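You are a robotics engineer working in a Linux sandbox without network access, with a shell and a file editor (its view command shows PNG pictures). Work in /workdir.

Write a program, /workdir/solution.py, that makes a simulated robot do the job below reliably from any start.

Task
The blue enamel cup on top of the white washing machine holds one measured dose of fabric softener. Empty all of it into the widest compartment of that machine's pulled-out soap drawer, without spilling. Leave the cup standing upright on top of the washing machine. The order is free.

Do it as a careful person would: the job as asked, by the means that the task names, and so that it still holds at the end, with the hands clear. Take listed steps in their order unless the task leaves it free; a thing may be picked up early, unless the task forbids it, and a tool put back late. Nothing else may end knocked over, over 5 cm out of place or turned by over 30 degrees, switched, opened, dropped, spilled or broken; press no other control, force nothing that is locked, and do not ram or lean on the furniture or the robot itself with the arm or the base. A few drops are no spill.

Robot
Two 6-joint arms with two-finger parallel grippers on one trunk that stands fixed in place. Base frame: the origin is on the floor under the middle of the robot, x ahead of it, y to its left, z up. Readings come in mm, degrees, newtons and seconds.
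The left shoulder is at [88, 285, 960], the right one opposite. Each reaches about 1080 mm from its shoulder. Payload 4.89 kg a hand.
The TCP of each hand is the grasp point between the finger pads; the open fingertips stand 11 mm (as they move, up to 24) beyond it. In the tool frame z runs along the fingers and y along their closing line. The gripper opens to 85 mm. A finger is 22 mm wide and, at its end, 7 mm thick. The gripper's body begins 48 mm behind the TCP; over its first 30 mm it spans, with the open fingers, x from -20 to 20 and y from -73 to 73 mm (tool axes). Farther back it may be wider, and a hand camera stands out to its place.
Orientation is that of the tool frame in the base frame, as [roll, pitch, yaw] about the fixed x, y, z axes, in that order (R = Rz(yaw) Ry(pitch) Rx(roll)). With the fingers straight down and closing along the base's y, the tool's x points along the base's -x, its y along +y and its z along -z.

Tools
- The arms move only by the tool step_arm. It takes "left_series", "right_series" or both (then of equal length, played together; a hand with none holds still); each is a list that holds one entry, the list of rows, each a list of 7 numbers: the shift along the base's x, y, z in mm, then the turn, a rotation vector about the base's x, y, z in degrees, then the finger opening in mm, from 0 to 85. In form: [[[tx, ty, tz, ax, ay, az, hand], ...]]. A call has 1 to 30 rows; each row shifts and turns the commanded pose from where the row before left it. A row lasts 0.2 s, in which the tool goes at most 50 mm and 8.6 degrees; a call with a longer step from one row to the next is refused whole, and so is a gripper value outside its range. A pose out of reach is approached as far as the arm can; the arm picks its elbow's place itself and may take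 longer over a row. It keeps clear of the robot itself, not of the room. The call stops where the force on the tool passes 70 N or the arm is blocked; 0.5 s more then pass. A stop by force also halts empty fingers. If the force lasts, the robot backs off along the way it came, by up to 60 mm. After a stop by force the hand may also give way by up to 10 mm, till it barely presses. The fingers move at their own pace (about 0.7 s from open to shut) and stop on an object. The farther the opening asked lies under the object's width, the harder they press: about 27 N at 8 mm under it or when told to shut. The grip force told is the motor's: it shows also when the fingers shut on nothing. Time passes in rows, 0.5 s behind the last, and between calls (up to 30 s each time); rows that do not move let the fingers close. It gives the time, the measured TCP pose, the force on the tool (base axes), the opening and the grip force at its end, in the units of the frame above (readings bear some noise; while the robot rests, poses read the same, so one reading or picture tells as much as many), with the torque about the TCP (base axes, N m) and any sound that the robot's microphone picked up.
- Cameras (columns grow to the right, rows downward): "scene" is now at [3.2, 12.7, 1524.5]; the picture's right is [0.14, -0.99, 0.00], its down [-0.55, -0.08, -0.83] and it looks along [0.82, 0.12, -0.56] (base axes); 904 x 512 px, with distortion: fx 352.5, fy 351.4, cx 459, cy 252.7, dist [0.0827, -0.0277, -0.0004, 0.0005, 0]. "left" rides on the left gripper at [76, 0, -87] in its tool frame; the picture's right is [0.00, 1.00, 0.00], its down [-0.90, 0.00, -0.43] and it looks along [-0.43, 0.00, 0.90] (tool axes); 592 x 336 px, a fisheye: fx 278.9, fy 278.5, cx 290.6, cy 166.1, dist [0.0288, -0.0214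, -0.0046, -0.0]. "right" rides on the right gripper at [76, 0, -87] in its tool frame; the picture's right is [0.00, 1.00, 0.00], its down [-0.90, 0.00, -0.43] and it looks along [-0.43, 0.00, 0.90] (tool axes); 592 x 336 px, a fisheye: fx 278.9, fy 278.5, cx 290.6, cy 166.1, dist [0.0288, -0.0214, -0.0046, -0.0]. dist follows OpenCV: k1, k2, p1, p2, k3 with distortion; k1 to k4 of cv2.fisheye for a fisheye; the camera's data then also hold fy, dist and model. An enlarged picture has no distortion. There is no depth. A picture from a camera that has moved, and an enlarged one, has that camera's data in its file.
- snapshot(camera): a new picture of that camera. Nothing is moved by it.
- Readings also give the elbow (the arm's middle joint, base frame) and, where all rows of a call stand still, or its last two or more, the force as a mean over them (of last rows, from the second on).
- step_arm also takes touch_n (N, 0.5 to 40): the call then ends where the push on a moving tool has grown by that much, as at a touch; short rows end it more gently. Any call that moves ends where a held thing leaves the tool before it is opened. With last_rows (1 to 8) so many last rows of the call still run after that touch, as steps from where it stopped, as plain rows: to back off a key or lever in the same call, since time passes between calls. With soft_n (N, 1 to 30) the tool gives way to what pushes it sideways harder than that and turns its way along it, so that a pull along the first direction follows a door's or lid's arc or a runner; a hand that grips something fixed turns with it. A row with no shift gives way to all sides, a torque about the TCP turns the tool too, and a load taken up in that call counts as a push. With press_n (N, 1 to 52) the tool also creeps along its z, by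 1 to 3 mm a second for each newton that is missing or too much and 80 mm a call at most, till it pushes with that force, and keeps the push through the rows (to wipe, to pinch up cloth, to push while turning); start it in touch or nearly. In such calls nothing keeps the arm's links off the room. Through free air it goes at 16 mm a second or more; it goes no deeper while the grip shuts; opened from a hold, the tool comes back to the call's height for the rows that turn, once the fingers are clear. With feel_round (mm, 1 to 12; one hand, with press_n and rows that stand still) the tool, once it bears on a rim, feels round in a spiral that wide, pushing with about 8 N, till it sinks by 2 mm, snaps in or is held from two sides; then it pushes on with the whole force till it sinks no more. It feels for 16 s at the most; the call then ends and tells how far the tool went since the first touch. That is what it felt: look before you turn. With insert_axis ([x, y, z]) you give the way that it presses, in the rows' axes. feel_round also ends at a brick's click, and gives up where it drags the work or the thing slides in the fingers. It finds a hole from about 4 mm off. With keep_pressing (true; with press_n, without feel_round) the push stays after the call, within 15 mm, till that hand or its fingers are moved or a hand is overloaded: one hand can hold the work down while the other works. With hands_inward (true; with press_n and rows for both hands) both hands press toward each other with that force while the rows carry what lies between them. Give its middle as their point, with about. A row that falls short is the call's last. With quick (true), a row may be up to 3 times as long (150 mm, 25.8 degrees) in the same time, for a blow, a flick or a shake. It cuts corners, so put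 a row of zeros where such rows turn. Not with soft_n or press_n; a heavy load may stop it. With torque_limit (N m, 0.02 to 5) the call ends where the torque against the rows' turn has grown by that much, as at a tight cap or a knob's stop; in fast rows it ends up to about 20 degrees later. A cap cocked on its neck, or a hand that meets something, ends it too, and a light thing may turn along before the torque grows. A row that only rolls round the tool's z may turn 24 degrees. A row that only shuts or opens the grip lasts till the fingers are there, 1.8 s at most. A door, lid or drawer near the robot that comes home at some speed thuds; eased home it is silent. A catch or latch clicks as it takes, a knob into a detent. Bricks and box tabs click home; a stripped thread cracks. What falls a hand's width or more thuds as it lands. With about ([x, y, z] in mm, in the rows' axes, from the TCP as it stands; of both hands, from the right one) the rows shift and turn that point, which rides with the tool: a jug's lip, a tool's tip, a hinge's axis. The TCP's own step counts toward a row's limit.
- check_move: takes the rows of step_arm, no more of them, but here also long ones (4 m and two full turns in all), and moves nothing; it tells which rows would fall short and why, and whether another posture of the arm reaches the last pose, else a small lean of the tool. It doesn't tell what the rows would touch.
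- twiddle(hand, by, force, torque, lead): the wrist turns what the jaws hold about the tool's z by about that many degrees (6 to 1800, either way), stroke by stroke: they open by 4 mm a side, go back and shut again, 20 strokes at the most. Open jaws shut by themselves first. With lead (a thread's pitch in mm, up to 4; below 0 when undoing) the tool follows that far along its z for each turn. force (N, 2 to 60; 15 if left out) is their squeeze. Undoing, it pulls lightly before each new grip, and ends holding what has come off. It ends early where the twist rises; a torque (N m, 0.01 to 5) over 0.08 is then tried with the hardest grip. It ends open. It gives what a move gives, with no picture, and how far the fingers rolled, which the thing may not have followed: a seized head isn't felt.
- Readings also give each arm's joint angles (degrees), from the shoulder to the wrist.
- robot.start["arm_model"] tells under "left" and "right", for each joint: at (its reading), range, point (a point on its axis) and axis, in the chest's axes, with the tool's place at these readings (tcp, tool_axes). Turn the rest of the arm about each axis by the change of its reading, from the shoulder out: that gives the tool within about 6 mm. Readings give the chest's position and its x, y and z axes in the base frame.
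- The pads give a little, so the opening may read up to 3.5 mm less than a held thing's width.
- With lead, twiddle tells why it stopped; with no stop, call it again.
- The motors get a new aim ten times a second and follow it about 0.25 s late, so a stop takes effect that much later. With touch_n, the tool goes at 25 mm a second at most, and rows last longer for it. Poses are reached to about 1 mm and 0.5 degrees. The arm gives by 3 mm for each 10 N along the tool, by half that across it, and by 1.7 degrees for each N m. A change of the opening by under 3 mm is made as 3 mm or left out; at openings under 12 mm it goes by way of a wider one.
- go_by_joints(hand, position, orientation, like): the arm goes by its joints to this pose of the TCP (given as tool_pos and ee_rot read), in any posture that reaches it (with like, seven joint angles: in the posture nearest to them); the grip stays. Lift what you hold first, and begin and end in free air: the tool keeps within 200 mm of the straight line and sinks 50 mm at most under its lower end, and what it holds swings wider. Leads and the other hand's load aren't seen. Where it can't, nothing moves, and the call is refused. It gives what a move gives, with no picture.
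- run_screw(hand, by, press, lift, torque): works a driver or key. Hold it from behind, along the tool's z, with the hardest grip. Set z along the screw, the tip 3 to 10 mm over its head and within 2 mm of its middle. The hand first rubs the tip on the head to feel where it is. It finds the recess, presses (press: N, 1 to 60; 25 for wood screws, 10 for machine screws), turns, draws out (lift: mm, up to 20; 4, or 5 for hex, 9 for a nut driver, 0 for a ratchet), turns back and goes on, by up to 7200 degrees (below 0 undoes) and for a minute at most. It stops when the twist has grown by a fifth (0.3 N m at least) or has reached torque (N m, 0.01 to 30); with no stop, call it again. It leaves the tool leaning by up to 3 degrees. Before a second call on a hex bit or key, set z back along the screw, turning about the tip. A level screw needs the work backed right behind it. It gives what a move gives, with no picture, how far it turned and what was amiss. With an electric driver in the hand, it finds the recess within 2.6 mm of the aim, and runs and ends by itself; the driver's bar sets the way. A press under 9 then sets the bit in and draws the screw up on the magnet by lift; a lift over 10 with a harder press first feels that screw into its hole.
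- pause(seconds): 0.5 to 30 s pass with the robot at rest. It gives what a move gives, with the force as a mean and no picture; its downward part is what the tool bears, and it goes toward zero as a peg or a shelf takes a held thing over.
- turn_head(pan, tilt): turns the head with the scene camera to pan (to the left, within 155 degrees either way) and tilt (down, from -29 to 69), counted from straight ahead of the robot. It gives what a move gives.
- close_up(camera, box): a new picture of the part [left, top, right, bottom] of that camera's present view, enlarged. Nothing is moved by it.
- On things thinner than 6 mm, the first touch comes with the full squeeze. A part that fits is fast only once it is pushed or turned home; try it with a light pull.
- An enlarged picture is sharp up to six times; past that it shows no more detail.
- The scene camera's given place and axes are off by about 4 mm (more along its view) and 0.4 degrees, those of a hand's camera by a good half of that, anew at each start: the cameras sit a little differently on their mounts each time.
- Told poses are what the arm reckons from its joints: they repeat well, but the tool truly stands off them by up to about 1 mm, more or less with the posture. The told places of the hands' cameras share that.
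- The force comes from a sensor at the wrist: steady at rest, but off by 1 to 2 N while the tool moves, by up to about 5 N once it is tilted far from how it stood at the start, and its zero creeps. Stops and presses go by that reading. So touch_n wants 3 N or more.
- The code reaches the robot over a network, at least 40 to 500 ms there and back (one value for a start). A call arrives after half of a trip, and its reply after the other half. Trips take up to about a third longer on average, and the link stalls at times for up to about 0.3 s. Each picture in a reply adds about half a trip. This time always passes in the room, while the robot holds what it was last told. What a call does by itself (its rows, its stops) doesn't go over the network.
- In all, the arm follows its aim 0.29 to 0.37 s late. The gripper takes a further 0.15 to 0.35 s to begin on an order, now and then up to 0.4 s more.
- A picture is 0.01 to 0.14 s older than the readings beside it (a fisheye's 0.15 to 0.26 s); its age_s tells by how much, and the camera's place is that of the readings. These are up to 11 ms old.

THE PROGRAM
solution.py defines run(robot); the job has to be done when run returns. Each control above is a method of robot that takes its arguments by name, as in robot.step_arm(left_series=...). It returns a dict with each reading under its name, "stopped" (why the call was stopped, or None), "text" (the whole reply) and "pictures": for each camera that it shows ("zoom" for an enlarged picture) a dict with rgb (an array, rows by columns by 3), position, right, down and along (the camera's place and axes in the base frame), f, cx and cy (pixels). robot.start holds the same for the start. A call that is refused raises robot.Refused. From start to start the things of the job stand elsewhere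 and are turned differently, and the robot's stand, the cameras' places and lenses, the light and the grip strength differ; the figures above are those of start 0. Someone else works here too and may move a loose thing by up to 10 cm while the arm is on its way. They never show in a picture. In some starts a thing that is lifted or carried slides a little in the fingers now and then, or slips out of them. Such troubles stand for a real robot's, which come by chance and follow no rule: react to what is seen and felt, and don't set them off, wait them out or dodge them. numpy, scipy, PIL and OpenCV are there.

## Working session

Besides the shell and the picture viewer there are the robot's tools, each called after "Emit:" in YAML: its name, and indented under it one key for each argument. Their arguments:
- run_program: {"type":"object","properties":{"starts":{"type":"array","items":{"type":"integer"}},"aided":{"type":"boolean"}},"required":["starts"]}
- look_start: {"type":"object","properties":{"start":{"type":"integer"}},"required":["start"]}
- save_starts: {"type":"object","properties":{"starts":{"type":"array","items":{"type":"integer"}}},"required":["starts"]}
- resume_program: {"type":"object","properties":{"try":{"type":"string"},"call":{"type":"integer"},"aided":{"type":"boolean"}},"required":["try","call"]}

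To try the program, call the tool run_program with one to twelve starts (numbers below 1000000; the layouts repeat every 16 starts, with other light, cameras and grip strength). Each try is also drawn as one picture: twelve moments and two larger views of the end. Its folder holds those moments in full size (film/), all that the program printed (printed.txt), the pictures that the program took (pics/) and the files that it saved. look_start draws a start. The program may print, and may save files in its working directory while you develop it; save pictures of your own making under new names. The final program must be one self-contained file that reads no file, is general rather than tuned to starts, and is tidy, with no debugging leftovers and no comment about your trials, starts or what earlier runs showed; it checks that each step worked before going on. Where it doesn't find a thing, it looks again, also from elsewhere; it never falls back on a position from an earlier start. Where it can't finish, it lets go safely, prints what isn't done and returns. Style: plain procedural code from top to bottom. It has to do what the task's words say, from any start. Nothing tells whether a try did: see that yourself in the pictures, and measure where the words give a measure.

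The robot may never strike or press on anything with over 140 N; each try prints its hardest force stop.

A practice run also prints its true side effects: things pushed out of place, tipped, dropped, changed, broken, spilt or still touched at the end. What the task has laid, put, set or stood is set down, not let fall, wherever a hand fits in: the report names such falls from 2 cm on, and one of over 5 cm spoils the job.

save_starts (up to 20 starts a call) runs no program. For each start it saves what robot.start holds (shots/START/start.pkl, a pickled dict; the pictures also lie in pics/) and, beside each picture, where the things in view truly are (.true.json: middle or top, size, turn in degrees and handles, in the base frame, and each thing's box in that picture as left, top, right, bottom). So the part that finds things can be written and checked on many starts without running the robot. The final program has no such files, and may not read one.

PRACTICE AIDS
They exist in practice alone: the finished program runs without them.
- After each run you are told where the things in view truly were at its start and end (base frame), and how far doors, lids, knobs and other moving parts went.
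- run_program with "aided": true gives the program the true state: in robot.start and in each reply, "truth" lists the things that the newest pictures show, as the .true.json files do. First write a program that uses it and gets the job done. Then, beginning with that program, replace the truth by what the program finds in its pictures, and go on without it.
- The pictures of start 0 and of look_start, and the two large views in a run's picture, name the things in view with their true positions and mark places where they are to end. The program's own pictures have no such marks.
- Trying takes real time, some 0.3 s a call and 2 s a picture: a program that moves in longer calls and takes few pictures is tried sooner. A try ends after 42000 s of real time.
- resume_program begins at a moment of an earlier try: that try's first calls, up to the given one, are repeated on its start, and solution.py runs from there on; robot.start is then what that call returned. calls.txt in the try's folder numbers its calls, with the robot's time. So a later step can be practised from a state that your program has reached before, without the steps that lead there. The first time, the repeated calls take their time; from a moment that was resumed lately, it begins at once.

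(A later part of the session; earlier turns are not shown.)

View /workdir/pics/m.png

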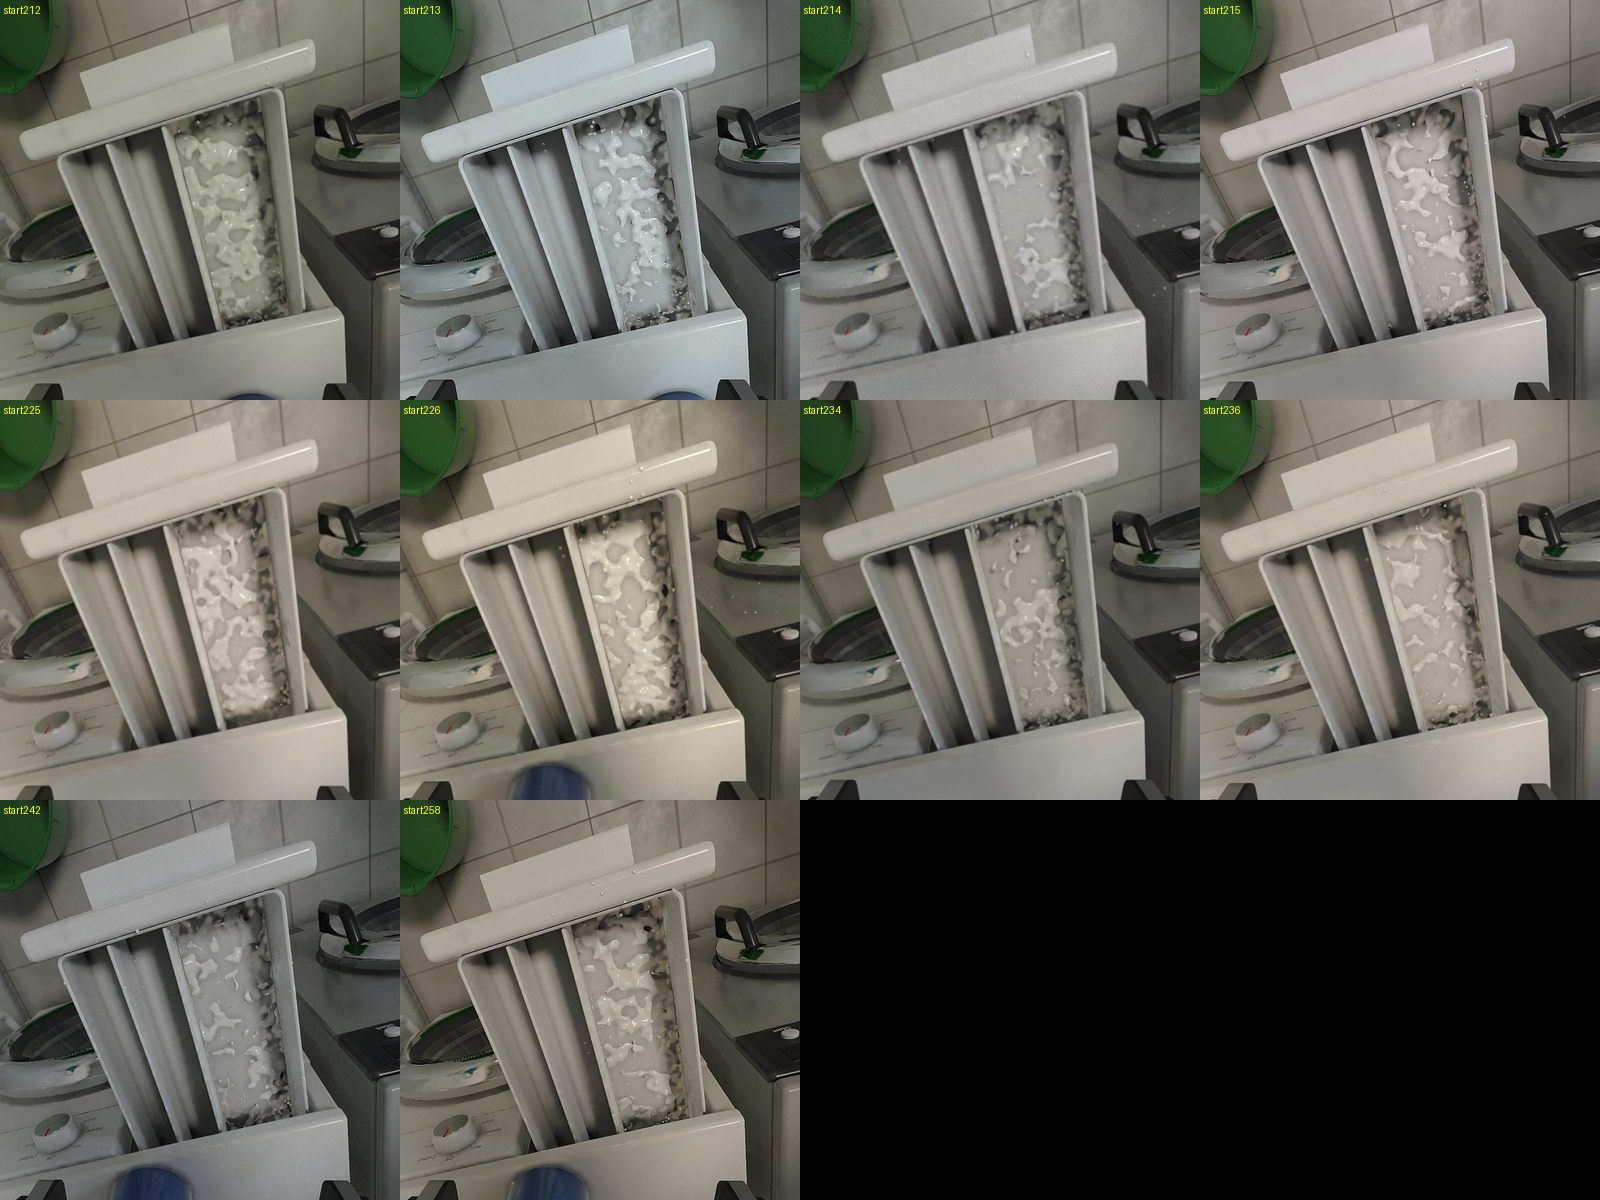

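```bash
cd /workdir && cmp solution.py dev/final.py && echo same && python3 -c "import ast;ast.parse(open('solution.py').read());print('parses')" && wc -l solution.py && grep -nE "open\(|truth|pickle|imwrite|imread|\.save\(" solution.py || echo "no file access / truth use"
```

```text
same
parses
834 solution.py
no file access / truth use
```

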